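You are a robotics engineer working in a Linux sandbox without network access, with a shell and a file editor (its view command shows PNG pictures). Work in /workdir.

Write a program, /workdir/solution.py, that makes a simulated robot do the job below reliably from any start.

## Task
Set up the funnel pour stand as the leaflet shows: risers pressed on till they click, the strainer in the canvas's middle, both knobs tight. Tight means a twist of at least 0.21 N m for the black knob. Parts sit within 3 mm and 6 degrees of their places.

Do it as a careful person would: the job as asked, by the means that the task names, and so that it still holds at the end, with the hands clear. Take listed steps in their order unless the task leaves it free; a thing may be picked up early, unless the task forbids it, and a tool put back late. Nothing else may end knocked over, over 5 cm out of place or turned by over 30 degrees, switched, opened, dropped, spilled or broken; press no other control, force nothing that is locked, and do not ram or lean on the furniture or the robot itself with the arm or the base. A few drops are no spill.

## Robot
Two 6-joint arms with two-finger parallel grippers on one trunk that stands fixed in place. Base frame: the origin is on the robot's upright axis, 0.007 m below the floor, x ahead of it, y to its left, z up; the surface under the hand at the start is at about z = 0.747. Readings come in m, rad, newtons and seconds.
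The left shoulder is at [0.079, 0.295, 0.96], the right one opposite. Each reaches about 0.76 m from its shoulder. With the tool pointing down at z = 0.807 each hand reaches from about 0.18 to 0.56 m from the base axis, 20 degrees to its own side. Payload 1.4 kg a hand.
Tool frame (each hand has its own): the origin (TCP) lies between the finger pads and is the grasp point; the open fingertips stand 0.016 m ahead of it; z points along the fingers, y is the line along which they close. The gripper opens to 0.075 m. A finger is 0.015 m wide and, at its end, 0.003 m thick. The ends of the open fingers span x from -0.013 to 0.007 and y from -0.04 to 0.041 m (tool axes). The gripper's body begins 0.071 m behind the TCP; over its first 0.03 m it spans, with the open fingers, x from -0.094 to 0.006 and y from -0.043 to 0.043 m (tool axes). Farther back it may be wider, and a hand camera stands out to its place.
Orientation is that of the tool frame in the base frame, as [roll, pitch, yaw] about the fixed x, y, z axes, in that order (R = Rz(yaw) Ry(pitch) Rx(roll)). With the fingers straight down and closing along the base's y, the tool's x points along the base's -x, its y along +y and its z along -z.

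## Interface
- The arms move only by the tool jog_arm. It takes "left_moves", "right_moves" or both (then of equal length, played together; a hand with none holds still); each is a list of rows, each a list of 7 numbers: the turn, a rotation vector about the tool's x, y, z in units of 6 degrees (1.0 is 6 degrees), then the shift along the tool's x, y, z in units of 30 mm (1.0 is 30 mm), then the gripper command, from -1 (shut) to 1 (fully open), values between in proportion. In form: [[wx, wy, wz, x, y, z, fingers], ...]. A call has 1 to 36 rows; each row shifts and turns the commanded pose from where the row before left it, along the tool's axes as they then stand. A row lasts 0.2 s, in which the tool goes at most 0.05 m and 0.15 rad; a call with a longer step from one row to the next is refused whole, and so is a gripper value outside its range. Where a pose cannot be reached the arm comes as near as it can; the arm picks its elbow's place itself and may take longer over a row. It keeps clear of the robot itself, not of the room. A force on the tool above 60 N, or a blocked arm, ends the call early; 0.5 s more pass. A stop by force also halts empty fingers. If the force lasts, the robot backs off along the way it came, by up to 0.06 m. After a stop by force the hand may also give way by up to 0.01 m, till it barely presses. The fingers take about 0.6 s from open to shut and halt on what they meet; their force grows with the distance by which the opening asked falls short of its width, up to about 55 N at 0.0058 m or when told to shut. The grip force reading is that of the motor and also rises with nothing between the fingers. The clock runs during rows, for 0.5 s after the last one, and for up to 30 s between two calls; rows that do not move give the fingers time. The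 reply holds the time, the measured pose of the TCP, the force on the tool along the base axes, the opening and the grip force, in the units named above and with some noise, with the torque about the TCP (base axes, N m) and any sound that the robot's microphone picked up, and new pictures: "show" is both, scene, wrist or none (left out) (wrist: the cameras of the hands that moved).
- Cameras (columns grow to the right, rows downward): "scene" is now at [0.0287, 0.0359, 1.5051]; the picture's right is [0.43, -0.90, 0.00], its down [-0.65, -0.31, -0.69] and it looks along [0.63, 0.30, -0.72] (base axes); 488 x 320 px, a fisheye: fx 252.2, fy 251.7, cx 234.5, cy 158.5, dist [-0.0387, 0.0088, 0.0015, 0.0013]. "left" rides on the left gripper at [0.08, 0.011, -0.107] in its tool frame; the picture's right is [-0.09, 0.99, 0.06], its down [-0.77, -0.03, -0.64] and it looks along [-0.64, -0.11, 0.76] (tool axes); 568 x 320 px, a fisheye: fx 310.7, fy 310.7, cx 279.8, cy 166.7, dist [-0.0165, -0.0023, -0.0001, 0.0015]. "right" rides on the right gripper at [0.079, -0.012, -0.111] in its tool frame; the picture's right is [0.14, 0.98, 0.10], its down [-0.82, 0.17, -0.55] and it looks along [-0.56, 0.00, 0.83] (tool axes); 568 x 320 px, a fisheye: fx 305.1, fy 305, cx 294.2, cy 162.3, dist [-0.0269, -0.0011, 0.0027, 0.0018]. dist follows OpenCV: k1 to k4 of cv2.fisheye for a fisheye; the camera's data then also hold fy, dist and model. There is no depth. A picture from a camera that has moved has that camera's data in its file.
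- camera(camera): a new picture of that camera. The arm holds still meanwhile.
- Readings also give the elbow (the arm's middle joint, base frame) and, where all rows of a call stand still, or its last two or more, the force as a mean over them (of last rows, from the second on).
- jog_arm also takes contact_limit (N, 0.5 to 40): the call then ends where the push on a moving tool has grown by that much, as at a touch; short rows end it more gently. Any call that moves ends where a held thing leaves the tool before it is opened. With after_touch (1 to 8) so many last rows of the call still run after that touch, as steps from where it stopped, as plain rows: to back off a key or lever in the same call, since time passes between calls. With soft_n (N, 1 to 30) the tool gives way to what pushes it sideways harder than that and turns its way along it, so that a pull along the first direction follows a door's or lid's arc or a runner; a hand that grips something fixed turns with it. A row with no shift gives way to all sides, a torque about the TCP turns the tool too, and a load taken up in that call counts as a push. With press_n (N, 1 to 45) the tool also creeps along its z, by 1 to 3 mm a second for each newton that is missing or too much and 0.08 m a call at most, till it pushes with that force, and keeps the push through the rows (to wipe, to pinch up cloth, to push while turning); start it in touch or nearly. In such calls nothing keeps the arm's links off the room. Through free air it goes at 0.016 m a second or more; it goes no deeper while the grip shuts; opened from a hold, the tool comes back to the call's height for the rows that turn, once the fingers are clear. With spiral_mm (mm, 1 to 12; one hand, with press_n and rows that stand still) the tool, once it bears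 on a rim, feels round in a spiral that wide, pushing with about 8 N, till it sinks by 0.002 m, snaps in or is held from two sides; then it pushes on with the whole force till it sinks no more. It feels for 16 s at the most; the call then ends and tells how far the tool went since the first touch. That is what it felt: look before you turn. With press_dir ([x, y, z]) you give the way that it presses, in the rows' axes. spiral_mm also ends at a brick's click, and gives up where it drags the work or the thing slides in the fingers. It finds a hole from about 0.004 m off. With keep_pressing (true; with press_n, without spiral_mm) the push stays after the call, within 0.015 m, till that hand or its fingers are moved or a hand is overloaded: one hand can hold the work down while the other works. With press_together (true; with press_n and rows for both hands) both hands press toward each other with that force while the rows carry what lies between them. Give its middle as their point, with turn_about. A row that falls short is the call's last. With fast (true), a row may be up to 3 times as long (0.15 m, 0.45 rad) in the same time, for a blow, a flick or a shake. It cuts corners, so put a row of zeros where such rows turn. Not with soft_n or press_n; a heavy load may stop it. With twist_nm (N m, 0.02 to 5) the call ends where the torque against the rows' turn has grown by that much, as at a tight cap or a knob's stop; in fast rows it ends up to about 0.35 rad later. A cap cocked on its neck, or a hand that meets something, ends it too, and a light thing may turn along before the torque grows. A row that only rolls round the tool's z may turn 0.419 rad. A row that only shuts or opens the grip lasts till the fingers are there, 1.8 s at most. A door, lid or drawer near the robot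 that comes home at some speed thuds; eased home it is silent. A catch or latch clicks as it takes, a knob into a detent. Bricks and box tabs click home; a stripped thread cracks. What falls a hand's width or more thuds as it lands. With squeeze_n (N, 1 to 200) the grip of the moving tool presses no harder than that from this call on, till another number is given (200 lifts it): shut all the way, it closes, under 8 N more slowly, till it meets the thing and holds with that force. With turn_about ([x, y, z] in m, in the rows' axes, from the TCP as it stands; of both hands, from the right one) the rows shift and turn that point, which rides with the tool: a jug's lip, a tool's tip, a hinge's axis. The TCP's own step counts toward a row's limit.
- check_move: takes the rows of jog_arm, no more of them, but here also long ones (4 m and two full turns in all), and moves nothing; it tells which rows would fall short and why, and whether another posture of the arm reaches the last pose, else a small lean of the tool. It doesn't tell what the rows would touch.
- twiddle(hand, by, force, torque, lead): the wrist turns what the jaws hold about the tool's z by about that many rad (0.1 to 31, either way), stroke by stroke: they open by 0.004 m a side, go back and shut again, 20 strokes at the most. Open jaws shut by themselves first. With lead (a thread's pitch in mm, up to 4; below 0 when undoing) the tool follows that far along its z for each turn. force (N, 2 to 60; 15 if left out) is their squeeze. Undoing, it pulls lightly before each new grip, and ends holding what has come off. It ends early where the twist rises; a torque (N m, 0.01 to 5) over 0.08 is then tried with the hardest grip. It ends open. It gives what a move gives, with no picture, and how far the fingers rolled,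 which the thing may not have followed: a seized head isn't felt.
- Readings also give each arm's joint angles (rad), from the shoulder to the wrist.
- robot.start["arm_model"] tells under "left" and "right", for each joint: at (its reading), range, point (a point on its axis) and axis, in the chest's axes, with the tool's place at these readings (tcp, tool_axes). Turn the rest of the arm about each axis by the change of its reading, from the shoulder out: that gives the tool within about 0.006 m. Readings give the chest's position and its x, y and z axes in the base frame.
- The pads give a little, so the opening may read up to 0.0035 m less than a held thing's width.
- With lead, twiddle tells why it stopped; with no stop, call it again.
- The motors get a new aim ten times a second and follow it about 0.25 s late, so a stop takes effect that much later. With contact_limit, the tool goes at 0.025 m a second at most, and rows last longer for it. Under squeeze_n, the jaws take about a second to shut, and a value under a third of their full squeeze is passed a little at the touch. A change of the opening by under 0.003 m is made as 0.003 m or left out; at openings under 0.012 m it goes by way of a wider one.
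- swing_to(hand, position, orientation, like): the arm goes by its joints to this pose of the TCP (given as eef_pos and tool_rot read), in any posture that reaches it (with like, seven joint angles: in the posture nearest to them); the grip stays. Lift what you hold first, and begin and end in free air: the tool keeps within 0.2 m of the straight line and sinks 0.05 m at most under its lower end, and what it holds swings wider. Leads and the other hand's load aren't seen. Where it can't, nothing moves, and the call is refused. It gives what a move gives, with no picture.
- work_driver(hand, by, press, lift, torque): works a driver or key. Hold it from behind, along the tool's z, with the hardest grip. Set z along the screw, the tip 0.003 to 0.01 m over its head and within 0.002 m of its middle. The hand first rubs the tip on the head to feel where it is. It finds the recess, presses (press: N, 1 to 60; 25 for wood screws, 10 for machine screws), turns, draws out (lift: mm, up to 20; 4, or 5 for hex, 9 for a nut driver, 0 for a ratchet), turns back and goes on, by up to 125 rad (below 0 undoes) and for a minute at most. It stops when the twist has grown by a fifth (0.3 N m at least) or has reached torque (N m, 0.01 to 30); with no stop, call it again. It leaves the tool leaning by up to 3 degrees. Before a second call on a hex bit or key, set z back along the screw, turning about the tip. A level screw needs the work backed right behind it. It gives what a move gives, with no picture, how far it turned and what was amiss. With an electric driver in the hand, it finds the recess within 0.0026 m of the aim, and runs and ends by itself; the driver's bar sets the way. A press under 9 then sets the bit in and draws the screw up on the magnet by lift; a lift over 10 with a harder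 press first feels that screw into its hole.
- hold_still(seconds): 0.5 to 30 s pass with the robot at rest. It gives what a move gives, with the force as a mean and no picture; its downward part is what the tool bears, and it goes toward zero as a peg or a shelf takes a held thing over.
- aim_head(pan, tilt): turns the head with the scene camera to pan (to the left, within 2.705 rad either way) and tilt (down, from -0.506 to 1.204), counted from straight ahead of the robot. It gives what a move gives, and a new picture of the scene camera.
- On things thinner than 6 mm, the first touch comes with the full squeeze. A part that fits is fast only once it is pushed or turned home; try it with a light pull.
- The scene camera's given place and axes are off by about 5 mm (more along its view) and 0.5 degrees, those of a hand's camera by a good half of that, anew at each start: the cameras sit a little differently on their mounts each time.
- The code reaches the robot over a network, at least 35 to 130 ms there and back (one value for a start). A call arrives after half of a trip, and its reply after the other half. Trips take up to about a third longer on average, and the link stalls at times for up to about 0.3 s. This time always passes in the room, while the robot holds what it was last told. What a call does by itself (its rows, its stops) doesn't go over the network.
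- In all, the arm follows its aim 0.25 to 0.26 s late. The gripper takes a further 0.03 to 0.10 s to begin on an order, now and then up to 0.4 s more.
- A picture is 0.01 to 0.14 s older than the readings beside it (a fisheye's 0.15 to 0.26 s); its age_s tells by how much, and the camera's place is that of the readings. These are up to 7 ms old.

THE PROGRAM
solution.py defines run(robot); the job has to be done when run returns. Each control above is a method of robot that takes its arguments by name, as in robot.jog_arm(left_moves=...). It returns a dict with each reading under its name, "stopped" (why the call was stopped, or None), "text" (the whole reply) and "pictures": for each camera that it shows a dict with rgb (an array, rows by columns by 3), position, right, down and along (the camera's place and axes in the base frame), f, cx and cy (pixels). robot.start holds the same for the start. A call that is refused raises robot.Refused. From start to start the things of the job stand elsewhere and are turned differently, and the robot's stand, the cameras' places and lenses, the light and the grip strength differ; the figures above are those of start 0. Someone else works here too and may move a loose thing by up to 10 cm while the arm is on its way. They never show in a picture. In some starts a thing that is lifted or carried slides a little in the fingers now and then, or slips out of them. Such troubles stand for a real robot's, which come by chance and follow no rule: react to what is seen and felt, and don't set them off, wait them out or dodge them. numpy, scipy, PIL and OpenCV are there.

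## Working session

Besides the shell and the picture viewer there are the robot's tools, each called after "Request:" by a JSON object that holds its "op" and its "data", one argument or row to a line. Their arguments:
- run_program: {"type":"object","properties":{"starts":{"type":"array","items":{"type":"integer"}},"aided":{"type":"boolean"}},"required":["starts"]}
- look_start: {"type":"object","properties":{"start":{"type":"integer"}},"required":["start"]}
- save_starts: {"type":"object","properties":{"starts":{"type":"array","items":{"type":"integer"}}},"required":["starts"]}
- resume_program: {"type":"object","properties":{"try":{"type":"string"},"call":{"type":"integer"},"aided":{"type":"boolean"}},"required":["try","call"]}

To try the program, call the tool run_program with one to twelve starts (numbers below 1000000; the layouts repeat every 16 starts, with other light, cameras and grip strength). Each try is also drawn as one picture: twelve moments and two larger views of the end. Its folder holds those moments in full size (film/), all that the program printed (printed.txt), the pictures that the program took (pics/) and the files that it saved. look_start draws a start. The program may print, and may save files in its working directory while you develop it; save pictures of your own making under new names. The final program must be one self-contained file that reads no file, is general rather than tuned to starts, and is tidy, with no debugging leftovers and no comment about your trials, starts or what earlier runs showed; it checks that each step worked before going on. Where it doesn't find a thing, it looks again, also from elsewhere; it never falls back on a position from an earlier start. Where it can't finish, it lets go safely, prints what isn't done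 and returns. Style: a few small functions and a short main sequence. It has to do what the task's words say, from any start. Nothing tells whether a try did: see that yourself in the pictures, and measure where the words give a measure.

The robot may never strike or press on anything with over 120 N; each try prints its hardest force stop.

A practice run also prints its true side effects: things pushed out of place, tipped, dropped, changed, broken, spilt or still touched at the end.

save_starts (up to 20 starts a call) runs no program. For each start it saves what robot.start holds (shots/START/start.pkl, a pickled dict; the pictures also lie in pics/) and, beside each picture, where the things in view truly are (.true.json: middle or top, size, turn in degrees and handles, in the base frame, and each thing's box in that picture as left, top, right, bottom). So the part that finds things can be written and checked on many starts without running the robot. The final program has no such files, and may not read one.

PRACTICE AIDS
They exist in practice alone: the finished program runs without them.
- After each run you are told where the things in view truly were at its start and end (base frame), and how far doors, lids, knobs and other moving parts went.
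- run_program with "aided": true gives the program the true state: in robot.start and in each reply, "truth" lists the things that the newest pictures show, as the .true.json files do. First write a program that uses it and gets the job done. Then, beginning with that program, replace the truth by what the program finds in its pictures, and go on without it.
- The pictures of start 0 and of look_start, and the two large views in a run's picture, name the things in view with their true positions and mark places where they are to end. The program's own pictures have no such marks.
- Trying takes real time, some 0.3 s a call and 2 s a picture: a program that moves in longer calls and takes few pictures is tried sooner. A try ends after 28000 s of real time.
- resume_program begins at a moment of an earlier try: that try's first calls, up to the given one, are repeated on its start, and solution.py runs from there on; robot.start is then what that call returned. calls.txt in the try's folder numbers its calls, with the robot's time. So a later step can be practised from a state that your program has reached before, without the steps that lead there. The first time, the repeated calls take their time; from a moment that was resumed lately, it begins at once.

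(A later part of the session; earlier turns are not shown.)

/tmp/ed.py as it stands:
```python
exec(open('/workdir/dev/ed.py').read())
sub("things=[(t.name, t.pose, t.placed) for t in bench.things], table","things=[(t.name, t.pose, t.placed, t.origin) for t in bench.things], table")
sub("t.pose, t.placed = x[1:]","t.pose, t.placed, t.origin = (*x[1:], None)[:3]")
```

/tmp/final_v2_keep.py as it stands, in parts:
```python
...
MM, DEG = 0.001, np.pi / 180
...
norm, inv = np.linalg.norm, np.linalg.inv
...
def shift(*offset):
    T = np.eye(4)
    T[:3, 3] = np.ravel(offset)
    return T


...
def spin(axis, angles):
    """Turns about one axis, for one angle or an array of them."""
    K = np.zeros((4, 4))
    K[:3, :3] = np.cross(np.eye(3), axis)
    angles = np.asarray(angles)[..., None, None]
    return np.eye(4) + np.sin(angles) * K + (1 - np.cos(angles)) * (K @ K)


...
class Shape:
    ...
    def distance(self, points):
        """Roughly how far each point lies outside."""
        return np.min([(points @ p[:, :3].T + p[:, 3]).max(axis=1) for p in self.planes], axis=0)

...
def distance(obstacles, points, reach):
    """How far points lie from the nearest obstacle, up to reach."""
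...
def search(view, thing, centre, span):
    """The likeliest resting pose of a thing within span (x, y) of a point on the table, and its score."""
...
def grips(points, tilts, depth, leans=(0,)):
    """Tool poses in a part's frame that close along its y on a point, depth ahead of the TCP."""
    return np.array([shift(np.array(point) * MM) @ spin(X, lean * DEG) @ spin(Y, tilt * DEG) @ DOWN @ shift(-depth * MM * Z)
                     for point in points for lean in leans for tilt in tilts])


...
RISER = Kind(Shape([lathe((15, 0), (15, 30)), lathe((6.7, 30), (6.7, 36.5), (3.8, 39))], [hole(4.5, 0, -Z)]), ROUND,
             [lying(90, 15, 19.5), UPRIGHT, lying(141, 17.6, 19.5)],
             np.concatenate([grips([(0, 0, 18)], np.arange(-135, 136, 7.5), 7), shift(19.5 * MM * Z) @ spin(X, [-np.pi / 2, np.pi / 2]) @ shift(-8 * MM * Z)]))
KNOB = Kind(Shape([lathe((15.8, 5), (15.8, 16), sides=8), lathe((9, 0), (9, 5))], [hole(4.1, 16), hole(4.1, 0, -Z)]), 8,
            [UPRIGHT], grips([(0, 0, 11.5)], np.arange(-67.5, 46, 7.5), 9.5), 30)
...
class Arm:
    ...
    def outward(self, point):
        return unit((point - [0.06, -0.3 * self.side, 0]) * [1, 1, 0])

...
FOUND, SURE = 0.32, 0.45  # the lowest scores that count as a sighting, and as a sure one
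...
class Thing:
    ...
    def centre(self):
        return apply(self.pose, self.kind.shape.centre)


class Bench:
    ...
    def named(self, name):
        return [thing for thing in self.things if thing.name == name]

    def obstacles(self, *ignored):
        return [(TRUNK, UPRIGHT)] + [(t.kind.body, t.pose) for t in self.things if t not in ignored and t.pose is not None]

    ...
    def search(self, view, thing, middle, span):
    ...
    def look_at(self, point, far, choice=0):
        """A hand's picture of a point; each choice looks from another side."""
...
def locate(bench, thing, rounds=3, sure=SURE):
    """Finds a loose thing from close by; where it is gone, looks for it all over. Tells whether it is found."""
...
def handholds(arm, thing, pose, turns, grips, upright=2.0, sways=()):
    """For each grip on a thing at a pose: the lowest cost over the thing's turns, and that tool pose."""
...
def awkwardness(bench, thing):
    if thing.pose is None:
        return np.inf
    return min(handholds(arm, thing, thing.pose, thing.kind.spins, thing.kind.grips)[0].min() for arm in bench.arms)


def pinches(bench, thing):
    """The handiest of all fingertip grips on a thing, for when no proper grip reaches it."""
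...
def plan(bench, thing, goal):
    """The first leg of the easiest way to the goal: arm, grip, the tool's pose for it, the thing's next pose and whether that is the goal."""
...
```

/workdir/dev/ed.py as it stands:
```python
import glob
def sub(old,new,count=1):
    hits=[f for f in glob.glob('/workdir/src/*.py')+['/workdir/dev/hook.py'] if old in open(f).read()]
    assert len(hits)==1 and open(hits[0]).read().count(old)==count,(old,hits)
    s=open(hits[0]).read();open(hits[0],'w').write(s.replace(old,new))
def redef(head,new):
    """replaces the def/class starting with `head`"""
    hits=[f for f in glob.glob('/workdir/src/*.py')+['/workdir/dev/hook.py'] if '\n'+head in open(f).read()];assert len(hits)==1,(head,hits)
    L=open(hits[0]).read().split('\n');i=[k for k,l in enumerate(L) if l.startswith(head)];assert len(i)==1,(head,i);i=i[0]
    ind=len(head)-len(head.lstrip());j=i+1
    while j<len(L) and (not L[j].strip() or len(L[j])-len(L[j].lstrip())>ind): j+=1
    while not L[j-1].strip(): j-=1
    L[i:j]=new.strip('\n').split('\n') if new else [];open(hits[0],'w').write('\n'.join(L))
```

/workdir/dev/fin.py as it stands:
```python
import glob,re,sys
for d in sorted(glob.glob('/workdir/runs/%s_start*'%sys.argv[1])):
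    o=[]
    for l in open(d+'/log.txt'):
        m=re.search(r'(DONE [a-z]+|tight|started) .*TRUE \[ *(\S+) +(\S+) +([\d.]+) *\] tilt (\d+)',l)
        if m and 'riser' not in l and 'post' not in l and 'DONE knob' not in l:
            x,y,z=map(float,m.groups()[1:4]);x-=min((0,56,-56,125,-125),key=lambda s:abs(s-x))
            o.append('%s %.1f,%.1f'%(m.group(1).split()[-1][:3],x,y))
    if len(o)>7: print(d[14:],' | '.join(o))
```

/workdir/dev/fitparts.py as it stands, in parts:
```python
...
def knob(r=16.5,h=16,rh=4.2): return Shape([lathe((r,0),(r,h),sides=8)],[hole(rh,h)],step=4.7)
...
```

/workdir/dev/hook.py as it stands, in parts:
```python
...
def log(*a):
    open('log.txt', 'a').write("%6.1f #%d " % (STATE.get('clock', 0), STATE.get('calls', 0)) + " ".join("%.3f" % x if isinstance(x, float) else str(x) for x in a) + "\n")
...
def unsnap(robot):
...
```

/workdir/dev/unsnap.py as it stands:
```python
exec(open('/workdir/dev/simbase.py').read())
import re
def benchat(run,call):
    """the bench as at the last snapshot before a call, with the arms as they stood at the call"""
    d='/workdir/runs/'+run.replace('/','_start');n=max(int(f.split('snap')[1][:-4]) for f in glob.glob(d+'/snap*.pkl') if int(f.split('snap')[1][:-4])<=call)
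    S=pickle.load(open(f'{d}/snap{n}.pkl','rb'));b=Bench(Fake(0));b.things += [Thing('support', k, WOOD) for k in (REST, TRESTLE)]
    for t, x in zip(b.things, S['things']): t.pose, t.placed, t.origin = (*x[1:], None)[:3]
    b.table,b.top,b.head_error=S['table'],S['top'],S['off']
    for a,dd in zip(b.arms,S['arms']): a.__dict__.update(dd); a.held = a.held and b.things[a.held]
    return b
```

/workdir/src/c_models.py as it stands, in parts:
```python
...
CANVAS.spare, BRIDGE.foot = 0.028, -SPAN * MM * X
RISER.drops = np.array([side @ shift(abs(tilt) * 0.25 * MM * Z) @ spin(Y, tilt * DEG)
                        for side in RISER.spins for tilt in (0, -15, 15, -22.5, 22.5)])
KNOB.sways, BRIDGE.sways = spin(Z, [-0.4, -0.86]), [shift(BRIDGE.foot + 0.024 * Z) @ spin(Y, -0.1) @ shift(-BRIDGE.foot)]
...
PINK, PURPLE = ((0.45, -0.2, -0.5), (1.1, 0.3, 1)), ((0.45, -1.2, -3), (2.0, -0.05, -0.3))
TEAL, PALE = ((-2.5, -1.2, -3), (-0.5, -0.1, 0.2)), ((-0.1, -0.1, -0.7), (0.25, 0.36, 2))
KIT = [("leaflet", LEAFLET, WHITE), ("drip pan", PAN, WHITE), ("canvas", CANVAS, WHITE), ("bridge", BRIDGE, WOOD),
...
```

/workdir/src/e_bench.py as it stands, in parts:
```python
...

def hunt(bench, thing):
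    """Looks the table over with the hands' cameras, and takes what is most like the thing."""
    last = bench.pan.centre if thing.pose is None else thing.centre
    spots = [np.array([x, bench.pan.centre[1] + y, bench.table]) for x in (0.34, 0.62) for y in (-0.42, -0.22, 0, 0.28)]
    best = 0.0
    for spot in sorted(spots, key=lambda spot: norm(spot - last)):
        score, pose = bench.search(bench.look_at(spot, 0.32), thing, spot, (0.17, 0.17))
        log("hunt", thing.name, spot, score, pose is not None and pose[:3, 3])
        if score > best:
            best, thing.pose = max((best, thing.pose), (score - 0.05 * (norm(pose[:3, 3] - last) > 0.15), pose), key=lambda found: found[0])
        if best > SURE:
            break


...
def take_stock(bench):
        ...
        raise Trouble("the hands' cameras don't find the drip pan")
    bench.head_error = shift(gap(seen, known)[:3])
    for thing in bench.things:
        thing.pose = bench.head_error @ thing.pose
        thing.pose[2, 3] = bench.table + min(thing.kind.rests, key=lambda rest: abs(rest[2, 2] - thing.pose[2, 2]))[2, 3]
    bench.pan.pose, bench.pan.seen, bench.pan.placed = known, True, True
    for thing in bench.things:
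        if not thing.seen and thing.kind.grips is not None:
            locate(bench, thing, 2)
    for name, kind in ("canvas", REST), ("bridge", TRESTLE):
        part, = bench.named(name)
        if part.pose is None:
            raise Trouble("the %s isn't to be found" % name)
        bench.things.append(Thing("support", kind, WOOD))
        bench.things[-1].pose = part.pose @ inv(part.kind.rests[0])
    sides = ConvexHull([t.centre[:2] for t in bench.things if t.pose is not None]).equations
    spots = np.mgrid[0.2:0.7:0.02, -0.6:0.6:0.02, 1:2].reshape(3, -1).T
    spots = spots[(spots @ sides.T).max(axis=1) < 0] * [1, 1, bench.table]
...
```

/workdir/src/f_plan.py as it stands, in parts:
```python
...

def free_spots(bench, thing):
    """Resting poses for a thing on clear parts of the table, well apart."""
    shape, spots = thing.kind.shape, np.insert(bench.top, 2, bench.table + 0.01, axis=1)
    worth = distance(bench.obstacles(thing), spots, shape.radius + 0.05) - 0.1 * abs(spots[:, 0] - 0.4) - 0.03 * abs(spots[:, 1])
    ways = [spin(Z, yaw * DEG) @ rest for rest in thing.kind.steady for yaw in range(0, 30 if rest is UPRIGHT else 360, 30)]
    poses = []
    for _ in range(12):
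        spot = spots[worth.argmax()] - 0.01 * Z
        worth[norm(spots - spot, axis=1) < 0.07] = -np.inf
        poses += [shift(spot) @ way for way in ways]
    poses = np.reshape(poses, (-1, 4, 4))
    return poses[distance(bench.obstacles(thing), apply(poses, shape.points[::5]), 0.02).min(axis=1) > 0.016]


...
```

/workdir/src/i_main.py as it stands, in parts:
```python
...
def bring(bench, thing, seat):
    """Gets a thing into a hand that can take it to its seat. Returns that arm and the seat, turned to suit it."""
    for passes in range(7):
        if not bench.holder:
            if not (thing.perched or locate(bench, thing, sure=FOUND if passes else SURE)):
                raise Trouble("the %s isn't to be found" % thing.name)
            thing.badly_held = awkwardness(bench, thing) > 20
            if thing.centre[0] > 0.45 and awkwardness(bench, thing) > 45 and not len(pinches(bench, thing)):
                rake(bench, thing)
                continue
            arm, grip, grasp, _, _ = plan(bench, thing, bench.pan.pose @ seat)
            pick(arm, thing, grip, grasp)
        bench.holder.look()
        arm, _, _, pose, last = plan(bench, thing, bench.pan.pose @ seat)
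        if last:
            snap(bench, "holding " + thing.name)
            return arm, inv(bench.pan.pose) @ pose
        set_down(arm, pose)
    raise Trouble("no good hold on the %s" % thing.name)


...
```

```bash
cd /workdir && for d in runs/06[67]_start* runs/07[025]_start*; do if grep -q " rake " $d/log.txt; then echo "== $(basename $d)"; n=$(grep -n " rake " $d/log.txt | head -1 | cut -d: -f1); tail -n +$n $d/log.txt | sed '/DONE/q' | grep -E "rake|plan|SETBACK|gripped" | cut -c8- | tr -s ' ' | cut -c1-110 | head -14; fi; done
```

```text
== 066_start71
#1062 rake 8.609 0 [ 0.9 -0.1 -0.5] [-0.3 -0.9 -0.3] [-0.1 1.6 0.5 0. 1.6 -1.2]
#1078 raked TRUE [391.1 99.2 0. ] tilt 0 yaw -80 ERR [ 5.6 -10.6 4.6]
#1081 rake 4.925 0 [ 0.7 0. -0.7] [ 0. -1. -0.] [-0.1 1.5 0.6 0.3 1.4 -1.7]
#1101 raked TRUE [376.1 53.2 0. ] tilt 0 yaw -83 ERR [ 2.9 15.2 4.1]
#1104 plan knob take [6.5 inf] put [8.6 3.3] total 16.754 spot 1 arm 0 grip 16 6.506 [ 0.6 -0.3 -0.8] [ 0.6 0.
#1125 gripped 0.032 0.031
#1127 plan knob take [ 0. inf] put [8.6 3.3] total 10.312 spot 1 arm 0 grip 16 0.000 [ 0.6 -0.3 -0.8] [ 0.6 0.
#1143 plan knob take [0.3 0. ] put [8.6 3.3] total 3.593 spot 0 arm 1 grip 5 0.269 [ 0.4 0.4 -0.9] [ 0.5 0.1 -
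#1166 gripped 0.029 0.029
#1168 plan knob take [inf 0.] put [8.6 2.9] total 2.901 spot 0 arm 1 grip 16 0.000 [ 0.4 0.4 -0.9] [ 0.5 0.1 -
== 066_start74
#1095 rake 10.891 0 [ 0.9 -0.1 -0.4] [-0.3 -0.9 -0.3] [ 0.2 1.6 0.5 -0.1 1.9 -1.1]
#1120 raked TRUE [311.8 114.8 0. ] tilt 0 yaw -110 ERR [ 19.6 -13.6 3. ]
#1123 plan knob take [ 8. inf] put [21.5 0.8] total 20.118 spot 4 arm 0 grip 16 8.039 [ 0.7 -0.2 -0.7] [ 0.7 0
#1136 SETBACK knob stopped in row 3 (right hand): the held thing left the tool; the commanded pose is now the 
#1145 rake -2.051 0 [ 0.8 -0.1 -0.5] [-0.1 1. -0.3] [ 0.1 1.3 0.9 -0.1 1.7 1.3]
#1168 raked TRUE [302.2 82.1 0. ] tilt 0 yaw -95 ERR [-13. 12.9 -1.4]
#1171 plan knob take [ 4. inf] put [21.6 0.8] total 11.493 spot 4 arm 0 grip 16 3.959 [ 0.6 0.1 -0.8] [ 0.6 -0
#1194 gripped 0.032 0.031
#1196 plan knob take [ 0. inf] put [21.6 0.8] total 7.547 spot 4 arm 0 grip 16 0.000 [ 0.7 0.1 -0.7] [ 0.6 -0.
#1213 plan knob take [0.2 0.3] put [21.6 0.8] total 1.460 spot 0 arm 1 grip 6 0.637 [ 0. -0.4 -0.9] [ 0.4 0.1 
#1237 gripped 0.029 0.029
#1239 plan knob take [inf 0.] put [21.6 0.8] total 0.823 spot 0 arm 1 grip 6 0.000 [ 0.4 0. -0.9] [ 0.4 0.1 -0
== 067_start103
#984 rake 7.422 0 [ 0.9 -0. -0.5] [-0.2 -0.9 -0.3] [-0.2 1.5 0.6 -0. 1.5 -1.3]
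#1006 raked TRUE [396.5 121.6 0. ] tilt 0 yaw -72 ERR [ -4.1 -26.2 7.1]
#1009 rake 6.743 0 [ 0.8 -0.1 -0.5] [-0.3 -0.9 -0.3] [-0.1 1.5 0.6 0.1 1.6 -1.2]
#1024 raked TRUE [394.9 118.8 0. ] tilt 0 yaw -71 ERR [-10.4 -32.3 4. ]
#1027 rake 6.960 0 [ 0.8 -0.2 -0.5] [-0.3 -0.9 -0.1] [-0.1 1.6 0.5 0.1 1.7 -1.3]
#1049 raked TRUE [385.4 106.4 0. ] tilt 0 yaw -73 ERR [ 0.5 -23.1 6.6]
#1052 rake 4.440 0 [ 0.7 0. -0.7] [ 0. -1. -0.] [-0.1 1.5 0.6 0.3 1.4 -1.7]
#1069 raked TRUE [372.6 72.2 0. ] tilt 0 yaw -80 ERR [ 2.3 -1.2 4.2]
#1072 plan knob take [ 7. inf] put [8.4 2.9] total 19.055 spot 1 arm 0 grip 19 9.232 [ 0.6 -0.2 -0.8] [ 0.6 0.
#1090 gripped 0.032 0.031
#1092 plan knob take [ 0. inf] put [8.4 2.9] total 9.839 spot 1 arm 0 grip 16 0.000 [ 0.6 -0.3 -0.8] [ 0.6 0.3
#1108 plan knob take [0.3 0. ] put [8.4 2.9] total 3.169 spot 0 arm 1 grip 5 0.271 [ 0.5 0. -0.9] [ 0.5 0.1 -0
#1126 gripped 0.029 0.029
#1128 plan knob take [inf 0.] put [8.4 2.9] total 2.887 spot 0 arm 1 grip 16 0.000 [ 0.5 0. -0.9] [ 0.5 0.1 -0
== 067_start106
#1191 rake 8.913 0 [ 0.8 -0.1 -0.5] [-0.1 -1. -0. ] [ 0.2 1.5 0.6 -0. 1.8 -1.5]
#1213 raked TRUE [323.7 86.4 0. ] tilt 0 yaw -102 ERR [ 6. 15. 3.3]
#1216 plan knob take [5.3 inf] put [21.4 0.8] total 12.801 spot 3 arm 0 grip 17 5.266 [ 0.6 0. -0.8] [ 0.6 -0.
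#1248 gripped 0.032 0.031
#1250 plan knob take [ 0. inf] put [21.4 0.8] total 7.528 spot 3 arm 0 grip 16 0.000 [ 0.7 -0. -0.8] [ 0.6 -0.
#1266 plan knob take [0. 0.] put [21.4 0.8] total 0.975 spot 0 arm 1 grip 6 0.152 [-0. -0.4 -0.9] [ 0.4 0.1 -0
#1284 gripped 0.029 0.029
#1286 plan knob take [inf 0.] put [21.4 0.8] total 0.823 spot 0 arm 1 grip 6 0.000 [ 0.4 -0. -0.9] [ 0.4 0.1 -
== 072_start135
#1003 rake 5.518 0 [ 0.9 -0.1 -0.5] [-0.3 -0.9 -0.3] [-0.1 1.6 0.6 -0. 1.5 -1.2]
#1021 raked TRUE [399.8 123. 0. ] tilt 0 yaw -70 ERR [ -7.6 -27.7 5. ]
#1024 rake 4.641 0 [ 0.9 -0.1 -0.5] [-0.3 -0.9 -0.3] [-0.1 1.5 0.6 -0. 1.6 -1.2]
#1046 raked TRUE [392.2 115.3 0. ] tilt 0 yaw -73 ERR [ -3.1 -26.4 4.4]
#1049 rake 4.752 0 [ 0.8 -0.3 -0.5] [-0.4 -0.9 -0.2] [-0.1 1.5 0.6 -0. 1.8 -1.3]
#1065 raked TRUE [389.3 110.8 0. ] tilt 0 yaw -76 ERR [ -6.5 -31.9 5.1]
#1068 rake 4.335 0 [ 0.8 -0.3 -0.5] [-0.4 -0.9 -0.1] [-0.1 1.5 0.7 0. 1.8 -1.2]
#1089 raked TRUE [383.3 100.7 0. ] tilt 0 yaw -73 ERR [ -4.7 -24.7 5.4]
#1092 rake 0.896 0 [ 0.7 0. -0.7] [ 0. -1. -0.] [-0.1 1.4 0.7 0.3 1.4 -1.7]
#1111 raked TRUE [369.7 67.7 0. ] tilt 0 yaw -81 ERR [ 1.5 -1.3 4.2]
#1114 plan knob take [7.3 inf] put [8.4 2.9] total 17.103 spot 1 arm 0 grip 16 7.307 [ 0.6 -0.2 -0.8] [ 0.6 0.
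#1133 gripped 0.032 0.031
#1135 plan knob take [ 0. inf] put [8.4 2.9] total 9.815 spot 1 arm 0 grip 16 0.000 [ 0.6 -0.2 -0.8] [ 0.6 0.3
#1151 plan knob take [0.3 0. ] put [8.4 2.9] total 3.174 spot 0 arm 1 grip 5 0.304 [ 0.4 0.3 -0.9] [ 0.5 0.1 -
== 075_start138
#1538 rake 9.967 0 [ 0.9 -0.1 -0.4] [-0.3 -0.9 -0.3] [ 0.2 1.6 0.6 -0.1 1.9 -1.1]
#1555 raked TRUE [316.9 109.6 0. ] tilt 0 yaw -109 ERR [18.7 -6.9 4.8]
#1558 plan knob take [9.5 inf] put [15.1 0.8] total 21.124 spot 8 arm 0 grip 16 9.547 [ 0.7 0.1 -0.7] [ 0.7 -0
#1582 gripped 0.033 0.030
#1584 plan knob take [ 0. inf] put [15.1 0.8] total inf spot 0 arm 0 grip 0 inf [ 0.8 0.3 -0.5] [ 0.5 0.8 -0.4
#1584 SETBACK knob no hand can bring the knob to its place
#1590 plan knob take [ 0. inf] put [15.3 0.8] total inf spot 0 arm 0 grip 0 inf [ 0.1 -0.3 -1. ] [ 0.5 0.8 -0.
#1590 SETBACK knob no hand can bring the knob to its place
#1607 rake -1.802 0 [ 0.8 -0.1 -0.6] [-0.1 -1. -0. ] [ 0.2 1.4 0.8 -0.1 1.9 -1.4]
#1631 raked TRUE [304.8 65.2 0. ] tilt 0 yaw -88 ERR [15.9 11.3 -0. ]
#1634 plan knob take [3.2 inf] put [15.3 0.8] total 10.900 spot 11 arm 0 grip 4 3.172 [ 0.6 -0.1 -0.8] [ 0.4 0
#1653 gripped 0.029 0.029
#1655 plan knob take [ 0. inf] put [15.3 0.8] total 7.458 spot 8 arm 0 grip 16 0.000 [ 0.6 -0.1 -0.8] [ 0.6 0.
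#1737 SETBACK knob the knob isn't to be found
== 075_start151
#1199 rake 6.131 0 [ 0.9 -0.1 -0.5] [-0.3 -0.9 -0.3] [-0.1 1.6 0.6 -0. 1.5 -1.2]
#1221 raked TRUE [385.1 94.3 0. ] tilt 0 yaw -69 ERR [5.7 0.8 6.5]
#1224 plan knob take [16.5 inf] put [8.4 3.1] total inf spot 0 arm 0 grip 0 inf [ 0.9 0.2 -0.4] [ 0.5 0.8 -0.4
#1224 SETBACK knob no hand can bring the knob to its place
#1232 plan knob take [20.9 inf] put [8.4 3.2] total inf spot 0 arm 0 grip 0 inf [ 0.9 0.2 -0.4] [ 0.5 0.8 -0.4
#1232 SETBACK knob no hand can bring the knob to its place
#1240 plan knob take [25.4 inf] put [8.4 3.2] total inf spot 0 arm 0 grip 0 inf [ 0.9 0.1 -0.4] [ 0.5 0.8 -0.4
#1240 SETBACK knob no hand can bring the knob to its place
#1251 plan knob take [12.4 inf] put [8.4 3.2] total inf spot 0 arm 0 grip 0 inf [ 0.9 0.1 -0.4] [ 0.5 0.8 -0.4
#1251 SETBACK knob no hand can bring the knob to its place
#1259 plan knob take [33.7 inf] put [8.4 3.2] total inf spot 0 arm 0 grip 0 inf [ 0.9 0.1 -0.4] [ 0.5 0.8 -0.4
#1259 SETBACK knob no hand can bring the knob to its place
#1267 plan knob take [34.9 inf] put [8.4 3.2] total inf spot 0 arm 0 grip 0 inf [ 0.9 0.1 -0.4] [ 0.5 0.8 -0.4
#1267 SETBACK knob no hand can bring the knob to its place
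== 075_start154
#1078 rake 10.839 0 [ 0.7 0.3 -0.6] [ 0.3 -0.9 -0. ] [ 0.1 1.5 0.5 0.2 1.4 -1.8]
#1102 raked TRUE [329.3 89. 0. ] tilt 0 yaw -112 ERR [-0.3 2.4 2.9]
#1105 plan knob take [ 9. inf] put [21.3 0.8] total 21.142 spot 2 arm 0 grip 17 9.708 [ 0.7 0. -0.7] [ 0.7 -0.
#1131 gripped 0.032 0.030
#1133 plan knob take [ 0. inf] put [21.3 0.8] total inf spot 0 arm 0 grip 0 inf [ 0.9 0.2 -0.4] [ 0.5 0.8 -0.4
#1133 SETBACK knob no hand can bring the knob to its place
#1139 plan knob take [ 0. inf] put [21.3 0.8] total 9.883 spot 2 arm 0 grip 16 0.000 [-0. 0. -1.] [ 0.7 -0.1 -
#1155 plan knob take [0.2 0.3] put [21.3 0.8] total 1.451 spot 0 arm 1 grip 6 0.637 [ 0. -0.4 -0.9] [ 0.4 0.1 
#1174 gripped 0.029 0.029
#1176 plan knob take [inf 0.] put [21.3 0.7] total 0.746 spot 0 arm 1 grip 16 0.000 [ 0.3 -0.3 -0.9] [ 0.4 0.1
```

```bash
cd /workdir && python3 dev/fin.py 072; python3 dev/fin.py 075; cat src/h_steps.py
```

```text
072_start124 can 0.0,1.0 | str 0.0,1.0 | bri 0.0,1.0 | sta -2.0,2.0 | tig 0.0,-1.0 | tig -1.0,1.0 | pur 0.0,2.0 | whi -1.0,2.0 | tea 0.0,2.0
072_start125 can -1.0,0.0 | str 1.0,0.0 | bri 0.0,0.0 | sta 1.0,1.0 | tig 0.0,1.0 | tig 1.0,-0.0 | pur 0.0,-1.0 | whi 1.0,2.0 | tea 1.0,0.0
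072_start126 can -1.0,-0.2 | str -1.2,0.7 | bri 0.2,-1.0 | sta 1.8,-0.3 | tig -0.1,1.8 | tig 0.4,1.4 | pur 0.5,-0.4 | whi 0.2,-1.0 | tea -0.2,-0.5
072_start127 can -1.0,-0.1 | str -0.9,-1.1 | bri 0.0,0.0 | sta -1.0,0.6 | tig 0.1,-1.8 | tig 0.1,-0.2 | pur 1.4,1.4 | whi -0.1,1.0 | tea -0.7,0.7
072_start128 can 0.0,1.0 | str -1.0,0.0 | bri 0.0,0.0 | sta -1.0,-0.2 | tig 0.0,-0.8 | tig 0.0,-1.2 | pur 0.0,1.0 | whi 1.0,1.0 | tea 1.0,0.0
072_start129 can -0.9,1.1 | str -2.0,0.2 | bri 0.1,1.0 | sta -3.6,-2.7 | tig -0.6,1.1 | tig 0.6,-1.1 | pur -0.3,-0.1 | whi -1.0,0.1 | tea -1.6,1.3
072_start130 can 1.0,-1.0 | str 1.0,-1.0 | bri 0.0,0.0 | sta 0.1,0.4 | tig -0.1,0.6 | tig 0.0,1.4 | pur 0.0,-2.0 | whi 1.0,0.0 | tea 0.1,-1.0
072_start131 can 0.0,-1.0 | str 0.0,0.0 | bri -1.0,-0.0 | sta -2.0,-1.2 | tig 0.0,-0.8 | tig 0.0,0.8 | pur -1.0,-2.0 | whi -1.0,-1.0 | tea -1.0,-1.0
072_start132 can 0.9,1.1 | str 1.9,1.2 | bri 0.0,0.0 | sta -1.1,0.1 | tig -0.3,2.8 | tig 0.0,-0.8 | pur 0.4,1.2 | whi 0.0,0.0 | tea 0.3,0.9
072_start133 can 0.1,1.0 | str -0.9,1.1 | bri 0.0,0.0 | sta -0.2,-1.2 | tig -2.0,-0.5 | tig -0.1,-0.2 | pur 0.7,0.7 | whi 0.1,1.0 | tea -0.6,0.2
072_start134 can 0.3,1.0 | str 0.3,1.0 | bri -0.7,1.2 | sta -0.7,-0.4 | tig -0.6,-0.3 | tig -1.3,0.9 | pur -1.0,1.7 | whi -1.3,2.5 | tea -0.1,1.7
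072_start135 can 0.2,1.0 | str 1.2,0.8 | bri -1.0,0.2 | sta 0.1,-0.9 | tig -1.1,1.1 | tig 0.1,-0.9 | pur -1.1,-0.1 | whi -2.0,0.4 | tea -2.1,-0.3
075_start148 can 0.9,1.1 | str 0.9,1.1 | bri 0.0,0.0 | sta -3.2,0.9 | tig 0.0,0.8 | tig -0.1,0.2 | pur 1.4,1.4 | whi 0.7,2.1 | tea 1.4,-0.0
075_start149 can 0.1,1.0 | str 1.2,1.9 | bri -0.1,-1.0 | sta -2.0,1.0 | tig -1.9,0.5 | tig -1.1,-0.1 | pur -0.3,0.9 | whi 0.1,1.0 | tea -0.4,1.2
075_start150 can 0.3,1.0 | str 1.5,1.6 | bri -0.0,0.0 | sta 0.3,-0.7 | tig -0.9,-1.3 | tig -1.0,1.8 | pur 0.3,-0.8 | whi 0.3,1.0 | tea 0.2,2.7
075_start151 can -1.0,0.2 | str -1.8,1.4 | bri 0.0,0.0 | sta 0.1,-0.9 | tig -0.3,-0.1 | tig 0.3,0.1 | pur -1.9,1.1 | whi -1.0,0.2 | tea -0.9,0.5
075_start152 can -1.0,1.0 | str -2.0,0.1 | bri 0.0,1.0 | sta -1.9,-0.3 | tig -0.1,0.4 | tig -1.0,-1.3 | pur -2.0,2.0 | whi -2.0,1.1 | tea -1.0,0.1
075_start154 can 0.2,1.0 | str 0.2,1.0 | bri 0.0,0.0 | sta 0.6,-0.4 | tig 0.1,-0.8 | tig 0.6,-0.4 | pur -0.3,1.7 | whi 0.0,0.0 | tea 0.0,1.5
075_start156 can 0.0,-1.0 | str 0.0,1.0 | bri 1.0,0.0 | sta 1.0,1.0 | tig 1.0,-2.0 | tig -1.0,-0.0 | pur 1.0,1.0 | whi -0.0,2.0 | tea 0.0,2.0
075_start157 can 0.0,0.0 | str 0.0,0.0 | bri -0.0,1.0 | sta 0.0,-0.0 | tig 0.0,1.0 | tig 1.0,-1.0 | pur 0.0,2.0 | whi -0.0,2.0 | tea 0.0,2.0
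075_start158 can 0.0,0.0 | str -0.7,-1.2 | bri 1.0,0.2 | sta 1.8,-0.3 | tig -0.6,-0.4 | tig 0.1,2.3 | pur 0.5,-0.4 | whi 1.0,0.2 | tea -0.2,-0.5
075_start162 can 1.0,-1.0 | str 1.0,0.0 | bri 0.1,-1.0 | sta 0.1,0.6 | tig -0.2,0.4 | tig 0.0,2.5 | pur -1.0,-2.0 | whi 0.1,-1.0 | tea -0.9,-0.1


# ---------------------------------------------------------------- the leaflet's steps

TAPS = MM * np.vstack([np.zeros((2, 3)), ring(1.7, 0, sides=6)[[0, 3, 5, 2, 4, 1]], ring(3.2, 0, sides=8)[np.arange(8) * 3 % 8]])
CANVAS_SEAT, STUD_TIP, PITCH = 38.5 * MM, 6 * MM, 1.25 * MM
NOTCH, TIGHT = np.pi / 16, 0.29  # a knob is turned notch by notch (rad) till its twist has grown by so much (N m)


def feel_in(arm, seat, rim, taps=TAPS):
    """Lowers the held part onto its seat; as long as it stays up on the rim, lifts it and tries again close by.

    It passes the rim on the shoulder's own arc, which it keeps to however that joint jerks."""
    for count, offset in enumerate(taps):
        mouth, arc = shift(offset) @ over(arm, seat, rim), arm.levers(arm.q, apply(arm.hold, arm.held.kind.foot))[1, :3]
        arm.settle(shift(7 * MM * arc / arc[2]) @ mouth, NEAR * [1, 1, 1.3, 1.5, 1.5, 1])
        if arm.touch(mouth, 2 * MM, arc / arc[2]) < -2 * MM and (tap(arm, seat, offset) > 0.25 * rim or arm.held.kind is FUNNEL):
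            sight(arm)
        log("tapped", np.multiply(offset, 1000), off_seat(arm, seat) * 1000, rel(arm.held))
        *aside, height = off_seat(arm, seat)[:3]
        if norm(aside) < TOO_WIDE and -TOO_LOW < height < min(0.6 * rim, 0.01 + 0.004 * count) or arm.bench.clicked:
            return
        arm.move(shift((0.008 + max(rim - height, 0)) * Z) @ arm.tool)
        sight(arm)
    raise Trouble("the %s doesn't go in" % arm.held.name)


def take_by_nub(arm, pose):
    """Moves the fingers up a riser that stands on its peg, till their tips bear on its shoulder."""
    arm.grip(0.044)
    arm.hold = shift(np.array([3, 0, 16]) * MM - apply(arm.hold, 0.03 * Z)) @ arm.hold
    tool = pose @ inv(arm.hold)
    arm.settle(shift(0.01 * Z) @ tool, NEAR * [1.5, 1.5, 1.3, 1, 1, 3])
    arm.grip(0.022)
    height = arm.touch(tool, 0.01)
    arm.grip(0)
    log("nub", height * 1000, arm.width, rel(arm.held))


def press_riser(arm, seat):
    """Sets the riser on its peg and pushes ever harder till it clicks. For more than the pads would bear, it is taken by its nub."""
    bench = arm.bench
    try:
        line_up(arm, seat, 0.018)
        feel_in(arm, seat, 0.0097)
    except Trouble:
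        if not bench.clicked:
            raise
    pose = bench.use(arm).held.pose
    for attempt, forces in enumerate([(6, 12, 20, 28), (14, 28, 34, 40, 45, 50), (28, 40, 45, 50, 54)]):
        if attempt:
            take_by_nub(arm, pose)
        base = arm.q
        for force in *forces, 0:
            with suppress(Trouble):  # a hard push may be reported as a blocked arm
                arm.push(base, force * (not bench.clicked))
            log("push", force, off_seat(arm, seat) * 1000, arm.reply[arm.name + "_wrist_force"], arm.width)
            if bench.clicked:
                return


def lay_canvas(arm, seat):
    """The hand can't lie flat so low. It hooks the far side behind the risers' nubs, sinks with an ever looser grip and draws the fingers off."""
    def tilted(tilt, pull=0.0):
        return nearest(shift(CANVAS_SEAT * Z) @ CANVAS.turns, seat) @ shift((0.055 - pull) * X) @ spin(Y, tilt) @ shift(-0.052 * X)

    def ease(goal, pace, wider=0.0):
        if arm.width > 0.008:
            with suppress(Trouble):  # the canvas is meant to leave the fingers
                if wider:
                    arm.grip(arm.width + wider, 3)
                arm.move(goal, pace)
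            log("hooked", rel(arm.held), arm.width, gap(arm.tool, goal)[:3] * 1000, gap(P, STATE.get('P', UPRIGHT))[:2] * 1000)

    dip, last = angle(seat[:3, 2], Z), 8 * DEG
    line_up(arm, tilted(dip), 0.016)
    arm.settle(over(arm, tilted(dip)), 1.5 * NEAR)
    log("down", rel(arm.held))
    arm.grip(0, 3)
    start, (hooked, drawn, free) = arm.tool, (over(arm, tilted(last, pull) @ prised(dip - last), -0.003) for pull in (0.01, 0.02, 0.05))
    P = STATE.get('P', UPRIGHT)
    for part in 0.33, 0.67, 1:
        ease(nudged(start, part * gap(start, hooked)), 0.005)
    for _ in range(3):
        if arm.tool[2, 3] > hooked[2, 3] + 6 * MM:
            ease(hooked, 0.005, 3 * MM)
    ease(drawn, 0.005)
    ease(free, 0.005, 4 * MM)
    arm.hold = inv(arm.tool) @ arm.bench.pan.pose @ tilted(0, 0.003)


def stand_strainer(arm, seat):
    line_up(arm, seat, 0.009)
    for attempt in range(6):
        arm.settle(over(arm, seat, 4 * MM))
        arm.settle(over(arm, seat, 0.5 * MM), NEAR * [1, 1, 0.5, 1, 1, 2])
        sight(arm)
        log("set", off_seat(arm, seat) * 1000, rel(arm.held))
        if norm(off_seat(arm, seat)[:3] * [1, 1, 0.5]) < (1.1 + 0.2 * attempt) * MM:
            return


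def stand_post(arm, seat):
    """The post goes in leaning, one corner first; drawn into the socket's corner, it is set upright."""
    def foot(lean, slide, height):
        tipped = shift((0.01 + slide) * corner) @ turn(lean * DEG * unit(np.cross(Z, corner))) @ shift(-0.01 * corner)
        return over(arm, seat @ tipped, height)

    for reach, corner in zip((3, 4.5, 6, 6), sorted(box(1, 1, 0)[::2], key=lambda corner: -arm.hold[2, :3] @ corner)):
        line_up(arm, seat, 0.036)
        arm.settle(foot(8, -reach * MM, 0.034), NEAR * 1.6)
        height = arm.touch(foot(8, -reach * MM, 0), -0.015)
        log("corner", corner, height * 1000, rel(arm.held))
        for lean, slide, sink in (8, 0, 2), (8, reach, 3), (4, reach, 4), (0, reach - 1, 6), (0, 0, 9):
            arm.move(foot(lean, slide * MM, height - sink * MM), 0.004)
        if tap(arm, seat) < 0.012:
            return
        arm.move(over(arm, seat, 0.045))
    raise Trouble("the post doesn't go in")


def lay_bridge(arm, seat):
    """The end by the hand goes on first. Held loosely, the other end is swung to and fro till it drops on its stud."""
    def swung(rise, swing=0, along=0):
        ends = spin(Z, swing / (2 * SPAN)) @ spin(Y, -rise / (2 * SPAN))
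        return seat @ shift(BRIDGE.foot + along * MM * X) @ ends @ shift(-BRIDGE.foot)

    for height in 3 * MM, -MM, MM, -MM:
        line_up(arm, swung(20), 0.024)
        feel_in(arm, swung(20), 0.016)
        sight(arm)
        for alongs, swing in ((0,), 6), ((2, -2), 9):
            arm.settle(over(arm, swung(12), 3 * MM), NEAR * [1, 1, 1, 0.6, 0.6, 0.4])
            arm.grip(0, 2)
            for along, aside in [*itertools.product(alongs, (0, swing, -swing)), (0, 0)]:
                arm.move(over(arm, swung(0, aside, along), height - abs(along) * MM), 0.003)
            arm.grip(0)
            seen = sight(arm)
            ends = apply(inv(arm.bench.pan.pose @ seat) @ arm.held.pose, np.outer([1, -1], BRIDGE.foot))
            log("swung", ends.ravel() * 1000, rel(arm.held))
            if seen and abs(ends[:, 2]).max() < 0.009:
                return
        arm.move(shift(0.03 * Z) @ arm.tool, 0.005)
    raise Trouble("the bridge doesn't go on")


def takes_bridge_along(arm, seat):
    """Tries the held knob with a light pull: on its thread it lifts the bridge's end."""
    bench, low, (bridge,) = arm.bench, arm.tool, arm.bench.named("bridge")
    view = arm.look()
    view.others = bench.cover(bridge)
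    before = track(view, BRIDGE.shape, bridge.pose, [0.005, 0.005, 0.001, 0.008, 0.008, 0.03], 10)[0]
    arm.settle(shift(0.012 * Z) @ low, NEAR * [3, 3, 1.3, 2, 2, 3])
    view = arm.look()
    view.others, rise = bench.cover(bridge), arm.tool[2, 3] - low[2, 3]
    way = bench.pan.pose[:3, 0] * np.sign(seat[0, 3])
    lifted = nudged(before, rise * np.r_[Z / 2, np.cross(way, Z) / (2 * SPAN * MM)])
    stayed, came = (fit([view], BRIDGE.shape, pose, [0.5 * MM] * 3 + [0.003] * 3, widths=(2.5, 1.3))[1] for pose in (before, lifted))
    log("pull", rise * 1000, stayed, came, rel(arm.held), rel(bridge))
    return came > stayed or rise < 5 * MM


def stroke_arc(arm, knob, seat):
    """The knob's poses, notch by notch, along the longest stroke that the arm has room for."""
    circle = seat @ spin(Z, -NOTCH * np.arange(48))
    cost = arm.effort(over(arm, circle), 0.055, knob) + strain(arm.joints(over(arm, circle, 0.03)))
    return circle[min((slice(first, first + count + 1) for first in range(0, 32, 2) for count in (4, 8, 12)),
                      key=lambda part: cost[part].max() - 4 * np.log(part.stop - part.start))]


def wind(arm, arc, enough=np.inf):
    """Turns a threaded knob down stroke by stroke, for so many turns or till it is tight; toward the thread's end it feels the twist at each notch.

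    The knob is tight when the twist has ended a stroke, and is there again at once in a new grip."""
    knob, higher, twists, stiff = arm.held, 1.5 * MM, arm.held.twists, False
    for _ in range(300 // (len(arc) - 1)):
        level = higher + max(STUD_TIP - MM - PITCH * knob.wound, 0)
        with suppress(Trouble):
            arm.grip(0.055)
            back = arc[norm(arc - inv(arm.bench.pan.pose) @ knob.pose, axis=(1, 2)).argmin()::-1]
            arm.follow(arm.joints(over(arm, back, level + MM)))
            arm.relax()
            arm.settle(over(arm, arc[0], level), NEAR * [2, 2, 1.2, 2, 2, 3])
            arm.grip(0, KNOB.squeeze)
            if not 0.025 < arm.width < 0.0335:  # the fingers have slid off its top, or have the bridge
                higher = np.clip(higher + 2 * MM * np.sign(arm.width - 0.03), -6 * MM, 8 * MM)
                log("  regrip", arm.width, rel(arm.held))
                continue
            notches, retry = 4 if knob.wound < 3.5 else 1, stiff
            for count, path in enumerate(arm.joints(over(arm, arc[1:], level)).reshape(-1, notches, 6)):
                twists.append(arm.follow(path, 0.012)[arm.name + "_moment"][2])
                knob.wound += notches * NOTCH / (2 * np.pi)
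                stiff = twists[-1] > np.median(twists) + TIGHT
                if stiff:
                    break
            log("  stroke", count, twists[-4:], arm.width, rel(arm.held))
            if stiff and retry and count < 2 or knob.wound > enough:
                log("tight" if stiff else "started", knob.wound, np.median(twists), twists[-6:], rel(arm.held))
                return
    let_go(arm)
    raise Failure("a knob doesn't get tight")


def screw_knob(arm, seat):
    """Starts the knob on its thread. The first one is left loose, so that the frame still gives; the second is tightened."""
    bench, arc = arm.bench, stroke_arc(arm, arm.held, seat)
    log("arc", len(arc))
    for count, offset in enumerate(TAPS[1:]):
        if count % 3 == 0:
            line_up(arm, arc[0], STUD_TIP + 0.008)
        bench.use(arm).settle(shift(offset) @ over(arm, arc[0], STUD_TIP + 5 * MM))
        height = tap(arm, arc[0], offset)
        arm.follow(arm.joints(shift(offset) @ over(arm, arc[1:], height - MM)))
        if takes_bridge_along(arm, seat):
            with suppress(Trouble):
                arm.settle(over(arm, arc[-1], STUD_TIP - MM), 2 * NEAR)
            wind(arm, arc, np.inf if bench.loose_knob else 0.7)
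            bench.loose_knob = bench.loose_knob or (arm, arm.held, arm.hold, seat, bench.pan.pose[2, 3])
            return
    raise Trouble("the knob doesn't catch its thread")


def tighten_first_knob(bench):
    """Goes back to the knob that was left loose, with the hand and the hold that started it."""
    arm, knob, hold, seat, level = bench.loose_knob
    bench.move(bench.pan, shift((level - bench.pan.pose[2, 3]) * Z) @ bench.pan.pose)
    arm.hold, arm.opening = hold, 0.055
    arc = stroke_arc(arm, knob, seat)
    bench.use(arm).travel(arm.joints(over(arm, arc[0], 0.035)))
    for reach, height in (40, 0.02), (12, STUD_TIP):
        view, place = arm.look(), bench.pan.pose @ shift((STUD_TIP - 2 * MM) * Z) @ seat
        view.others = []
        pose, score = track(view, KNOB.shape, place, [0.01, 0.01, 0.0005, 0.01, 0.01, 0.2], reach)
        log("return", score, gap(place, pose) * 1000, rel(knob))
        if score < FOUND:
            raise Trouble("the knob isn't where it was left")
        bench.move(bench.pan, shift(gap(place, pose)[:3]) @ bench.pan.pose)
        arm.settle(over(arm, arc[0], height), 2 * NEAR)
    knob.pose, arm.held = arm.tool @ hold, knob
    wind(arm, arc)
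    bench.loose_knob = None
    let_go(arm)
    knob.pose = bench.pan.pose @ seat


def straighten_frame(arm):
    """The frame has play in its sockets. The hand draws it upright by the part that it holds, while the other hand watches."""
    bench, (bridge,) = arm.bench, arm.bench.named("bridge")
    for _ in range(4):
        arm.push(arm.q)
        view = arm.other.look()
        view.others = bench.cover(bench.pan)
        pan, found = track(view, PAN.shape, bench.pan.pose, RESTING, 12)
        view.others, upright = bench.cover(bridge), pan @ inv(bench.pan.pose) @ bridge.pose
        pose, score = track(view, BRIDGE.shape, upright, [0.004, 0.004, 0.0003, 0.001, 0.001, 0.004], 12)
        sway = gap(upright, pose)[:3] @ pan[:3, 1]
        log("sway", found, score, sway * 1000, rel(bridge), rel(arm.held))
        if min(found, score) < FOUND or not MM < abs(sway) < 7 * MM:
            return
        arm.settle(shift(-sway.clip(-2 * MM, 2 * MM) * pan[:3, 1]) @ arm.tool, NEAR * [0.7, 0.7, 1, 1, 1, 1])


def hang_funnel(arm, seat):
    line_up(arm, seat, 0.045)
    feel_in(arm, seat, 0.0295, 2.5 * TAPS)
    straighten_frame(arm)


# Each step: the part, its seats in the pan's frame (mm; the orange stripe is at -y) and how it goes on.
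STEPS = [("riser", box(PEG, PEG, (PAN_FLOOR, PAN_FLOOR))[::2], press_riser),
         ("canvas", [(0, 0, 38.5)], lay_canvas),
         ("strainer", [(0, 0, 55.5)], stand_strainer),
         ("post", [(SPAN, 0, PAN_FLOOR), (-SPAN, 0, PAN_FLOOR)], stand_post),
         ("bridge", [(0, 0, 134.5)], lay_bridge),
         ("knob", [(SPAN, 0, 144.5), (-SPAN, 0, 144.5)], screw_knob),
         ("purple funnel", [(-56, 0, 115)], hang_funnel),
         ("white funnel", [(0, 0, 115)], hang_funnel),
         ("teal funnel", [(56, 0, 115)], hang_funnel)]
```

```bash
cd /workdir && rm -rf /tmp/src_bak13 && cp -r src /tmp/src_bak13 && python3 - <<'EOF'
exec(open('dev/ed.py').read())
sub("((-0.1, -0.1, -0.7), (0.25, 0.36, 2))","((-0.1, -0.1, -0.95), (0.25, 0.36, 2))")
sub("""RISER.drops = np.array([side @ shift(abs(tilt) * 0.25 * MM * Z) @ spin(Y, tilt * DEG)
                        for side in RISER.spins for tilt in (0, -15, 15, -22.5, 22.5)])""",
"""RISER.drops, KNOB.drops = (np.array([side @ shift(abs(tilt) * 0.25 * MM * Z) @ spin(Y, tilt * DEG)
                                     for side in kind.spins for tilt in (0, -15, 15, -22.5, 22.5)]) for kind in (RISER, KNOB))""")
redef("def hunt(",'''
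def hunt(bench, thing, choice):
    """Looks the table and the stand over with the hands' cameras, in patches that overlap, and takes what is most like the thing."""
    last, best = bench.pan.centre if thing.pose is None else thing.centre, 0.0
    patches = [(np.array([x, bench.pan.centre[1] + y, bench.table]), 0.17) for x in (0.32, 0.48, 0.64) for y in (-0.42, -0.22, 0, 0.28)]
    for spot, span in sorted([*patches, (bench.pan.centre, 0.1)], key=lambda patch: norm(patch[0] - last)):
        score, pose = bench.search(bench.look_at(spot, 0.32, choice), thing, spot, (span, span))
        log("hunt", thing.name, spot, score, pose is not None and pose[:3, 3])
        if score > best:
            best, thing.pose = max((best, thing.pose), (score - 0.05 * (norm(pose[:3, 3] - last) > 0.15), pose), key=lambda found: found[0])
        if best > SURE:
            break
''')
sub("            hunt(bench, thing)\n","            hunt(bench, thing, max(attempt - 1, 0))\n")
sub("            locate(bench, thing, 2)\n","            locate(bench, thing, 4)\n")
sub('''def free_spots(''','''def too_far(bench, thing):
    """Tells whether a thing lies too far out to be gripped. At first, only steep grips count for the flat knob."""
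    if thing.kind is KNOB and thing.centre[0] > 0.62 and not bench.setbacks:
        steep = KNOB.grips[KNOB.grips[:, 2, 2] < -0.75]
        return all(handholds(arm, thing, thing.pose, KNOB.spins, steep)[0].min() > 45 for arm in bench.arms)
    return thing.centre[0] > 0.45 and awkwardness(bench, thing) > 45 and not len(pinches(bench, thing))


def free_spots(''')
sub("if thing.centre[0] > 0.45 and awkwardness(bench, thing) > 45 and not len(pinches(bench, thing)):\n                rake","if too_far(bench, thing):\n                rake")
sub("for passes in range(7):","for passes in range(10):")
EOF
cat > dev/far.py <<'EOF'
exec(open('/workdir/dev/unsnap.py').read())
for run in sys.argv[1:]:
    d='/workdir/runs/'+run
    c=[int(l.split('#')[1].split()[0]) for l in open(d+'/log.txt') if 'SNAP bridge' in l]
    if not c: continue
    b=benchat(run,c[0]);o=[]
    for k in b.named('knob'):
        if k.pose is not None and k.centre[0]>.6:
            c=np.min([handholds(a,k,k.pose,KNOB.spins,KNOB.grips)[0] for a in b.arms],axis=0)
            o.append((k.centre[:2],too_far(b,k),c[:10].round()))
    if o: print(run,o,flush=True)
EOF
python3 dev/far.py $(cd runs; ls -d 06[67]_start* 07[025]_start*) | sed 's/array//g'
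```

```text
066_start70 [(([ 0.64, -0.23]), False, ([inf, inf,  2.,  1.,  0.,  0.,  3., inf, inf, inf]))]
066_start71 [(([ 0.77, -0.44]), True, ([inf, inf, inf, inf, inf, inf, inf, inf, inf, inf]))]
066_start72 [(([ 0.61, -0.48]), np.False_, ([inf, inf, inf, 17.,  6.,  6., 16., inf, inf, inf]))]
066_start74 [(([ 0.77, -0.25]), True, ([inf, inf, inf, inf, inf, inf, inf, inf, inf, inf]))]
067_start102 [(([ 0.62, -0.22]), False, ([inf, inf,  3.,  1.,  1.,  0.,  1., inf, inf, inf]))]
067_start103 [(([ 0.77, -0.44]), True, ([inf, inf, inf, inf, inf, inf, inf, inf, inf, inf]))]
067_start104 [(([ 0.61, -0.48]), np.False_, ([inf, inf, inf, 16.,  6.,  5., 11., inf, inf, inf]))]
067_start105 [(([ 0.68, -0.4 ]), False, ([inf, inf, inf,  9.,  5., inf, inf, inf, inf, inf]))]
067_start106 [(([ 0.77, -0.25]), True, ([inf, inf, inf, inf, inf, inf, inf, inf, inf, inf]))]
072_start134 [(([ 0.62, -0.22]), False, ([inf, inf,  3.,  1.,  1.,  0.,  1., inf, inf, inf]))]
072_start135 [(([ 0.77, -0.44]), True, ([inf, inf, inf, inf, inf, inf, inf, inf, inf, inf]))]
075_start138 [(([ 0.77, -0.25]), True, ([inf, inf, inf, inf, inf, inf, inf, inf, inf, inf]))]
075_start150 [(([ 0.63, -0.23]), False, ([inf, inf,  2.,  1.,  0.,  0.,  3., inf, inf, inf]))]
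075_start151 [(([ 0.77, -0.44]), True, ([inf, inf, inf, inf, inf, inf, inf, inf, inf, inf]))]
075_start152 [(([ 0.61, -0.48]), np.False_, ([inf, inf, inf, 17.,  7.,  6., 13., inf, inf, inf]))]
075_start153 [(([ 0.68, -0.4 ]), False, ([inf, inf,  3.,  1.,  2., inf, inf, inf, inf, inf]))]
075_start154 [(([ 0.77, -0.26]), True, ([inf, inf, inf, inf, inf, inf, inf, inf, inf, inf]))]
```

```bash
cd /workdir && cat > dev/far2.py <<'EOF'
exec(open('/workdir/dev/unsnap.py').read())
for run in sys.argv[1:]:
    d='/workdir/runs/'+run
    c=[int(l.split('#')[1].split()[0]) for l in open(d+'/log.txt') if 'SNAP knob' in l]
    b=benchat(run,c[0]);k,=[k for k in b.named('knob') if not k.placed];p=k.pose;out=b.arms[0].outward(k.centre);print(run,c[0])
    seat=inv(b.pan.pose)@[x for x in b.named('knob') if x.placed][0].pose;seat=shift(-seat[0,3],0,.1445)
    for s in range(20,150,12):
        k.pose=shift(-s*MM*out)@p;k.badly_held=awkwardness(b,k)>20
        try: plan(b,k,b.pan.pose@seat);r=LAST[7],LAST[-3]
        except Trouble: r='inf'
        print('  ',s,k.centre[:2],too_far(b,k),'%.3f'%distance(b.obstacles(k),k.centre[None],.2)[0],r,flush=True)
EOF
python3 dev/far2.py 075_start151 > /tmp/a.txt & python3 dev/far2.py 075_start138 > /tmp/b.txt; wait; cat /tmp/a.txt /tmp/b.txt | sed 's/array//g; s/np.float64//'
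```

```text
075_start151 1196
   20 [ 0.75 -0.44] True 0.074 inf
   32 [ 0.74 -0.43] True 0.075 ((22.20351777583268), ([ 0.62, -0.48, -0.62]))
   44 [ 0.73 -0.43] True 0.067 ((22.230820980980255), ([ 0.53, -0.58, -0.62]))
   56 [ 0.71 -0.43] True 0.056 ((18.915912285416724), ([ 0.62, -0.26, -0.74]))
   68 [ 0.7  -0.43] True 0.046 ((17.49808394075945), ([ 0.59, -0.34, -0.74]))
   80 [ 0.69 -0.42] True 0.036 ((15.60833054439149), ([ 0.56, -0.32, -0.77]))
   92 [ 0.68 -0.42] True 0.026 ((24.89339293320696), ([ 0.5 , -0.4 , -0.77]))
   104 [ 0.67 -0.42] True 0.016 ((32.327776873967764), ([ 0.48, -0.08, -0.88]))
   116 [ 0.65 -0.42] True 0.006 inf
   128 [ 0.64 -0.41] True 0.004 inf
   140 [ 0.63 -0.41] True -0.004 inf
075_start138 1535
   20 [ 0.75 -0.25] True 0.101 inf
   32 [ 0.74 -0.25] True 0.095 ((21.616249971749223), ([ 0.67, -0.03, -0.74]))
   44 [ 0.73 -0.25] True 0.092 ((16.696945609316483), ([ 0.67,  0.03, -0.74]))
   56 [ 0.72 -0.26] True 0.089 ((12.152806319991145), ([ 0.63, -0.11, -0.77]))
   68 [ 0.7  -0.26] False 0.079 ((15.922699268777043), ([ 0.57,  0.2 , -0.79]))
   80 [ 0.69 -0.26] False 0.068 ((11.877910081051764), ([ 0.55, -0.26, -0.79]))
   92 [ 0.68 -0.26] False 0.056 ((9.732622581779612), ([ 0.55, -0.26, -0.79]))
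   104 [ 0.67 -0.26] False 0.045 ((10.106421058742868), ([ 0.55, -0.26, -0.79]))
   116 [ 0.66 -0.26] False 0.033 ((10.22934406382874), ([ 0.45, -0.22, -0.87]))
   128 [ 0.64 -0.26] False 0.022 ((20.58816292458234), ([ 0.36,  0.13, -0.92]))
   140 [ 0.63 -0.26] True 0.011 ((16.577722851396764), ([ 0.33, -0.15, -0.93]))
```

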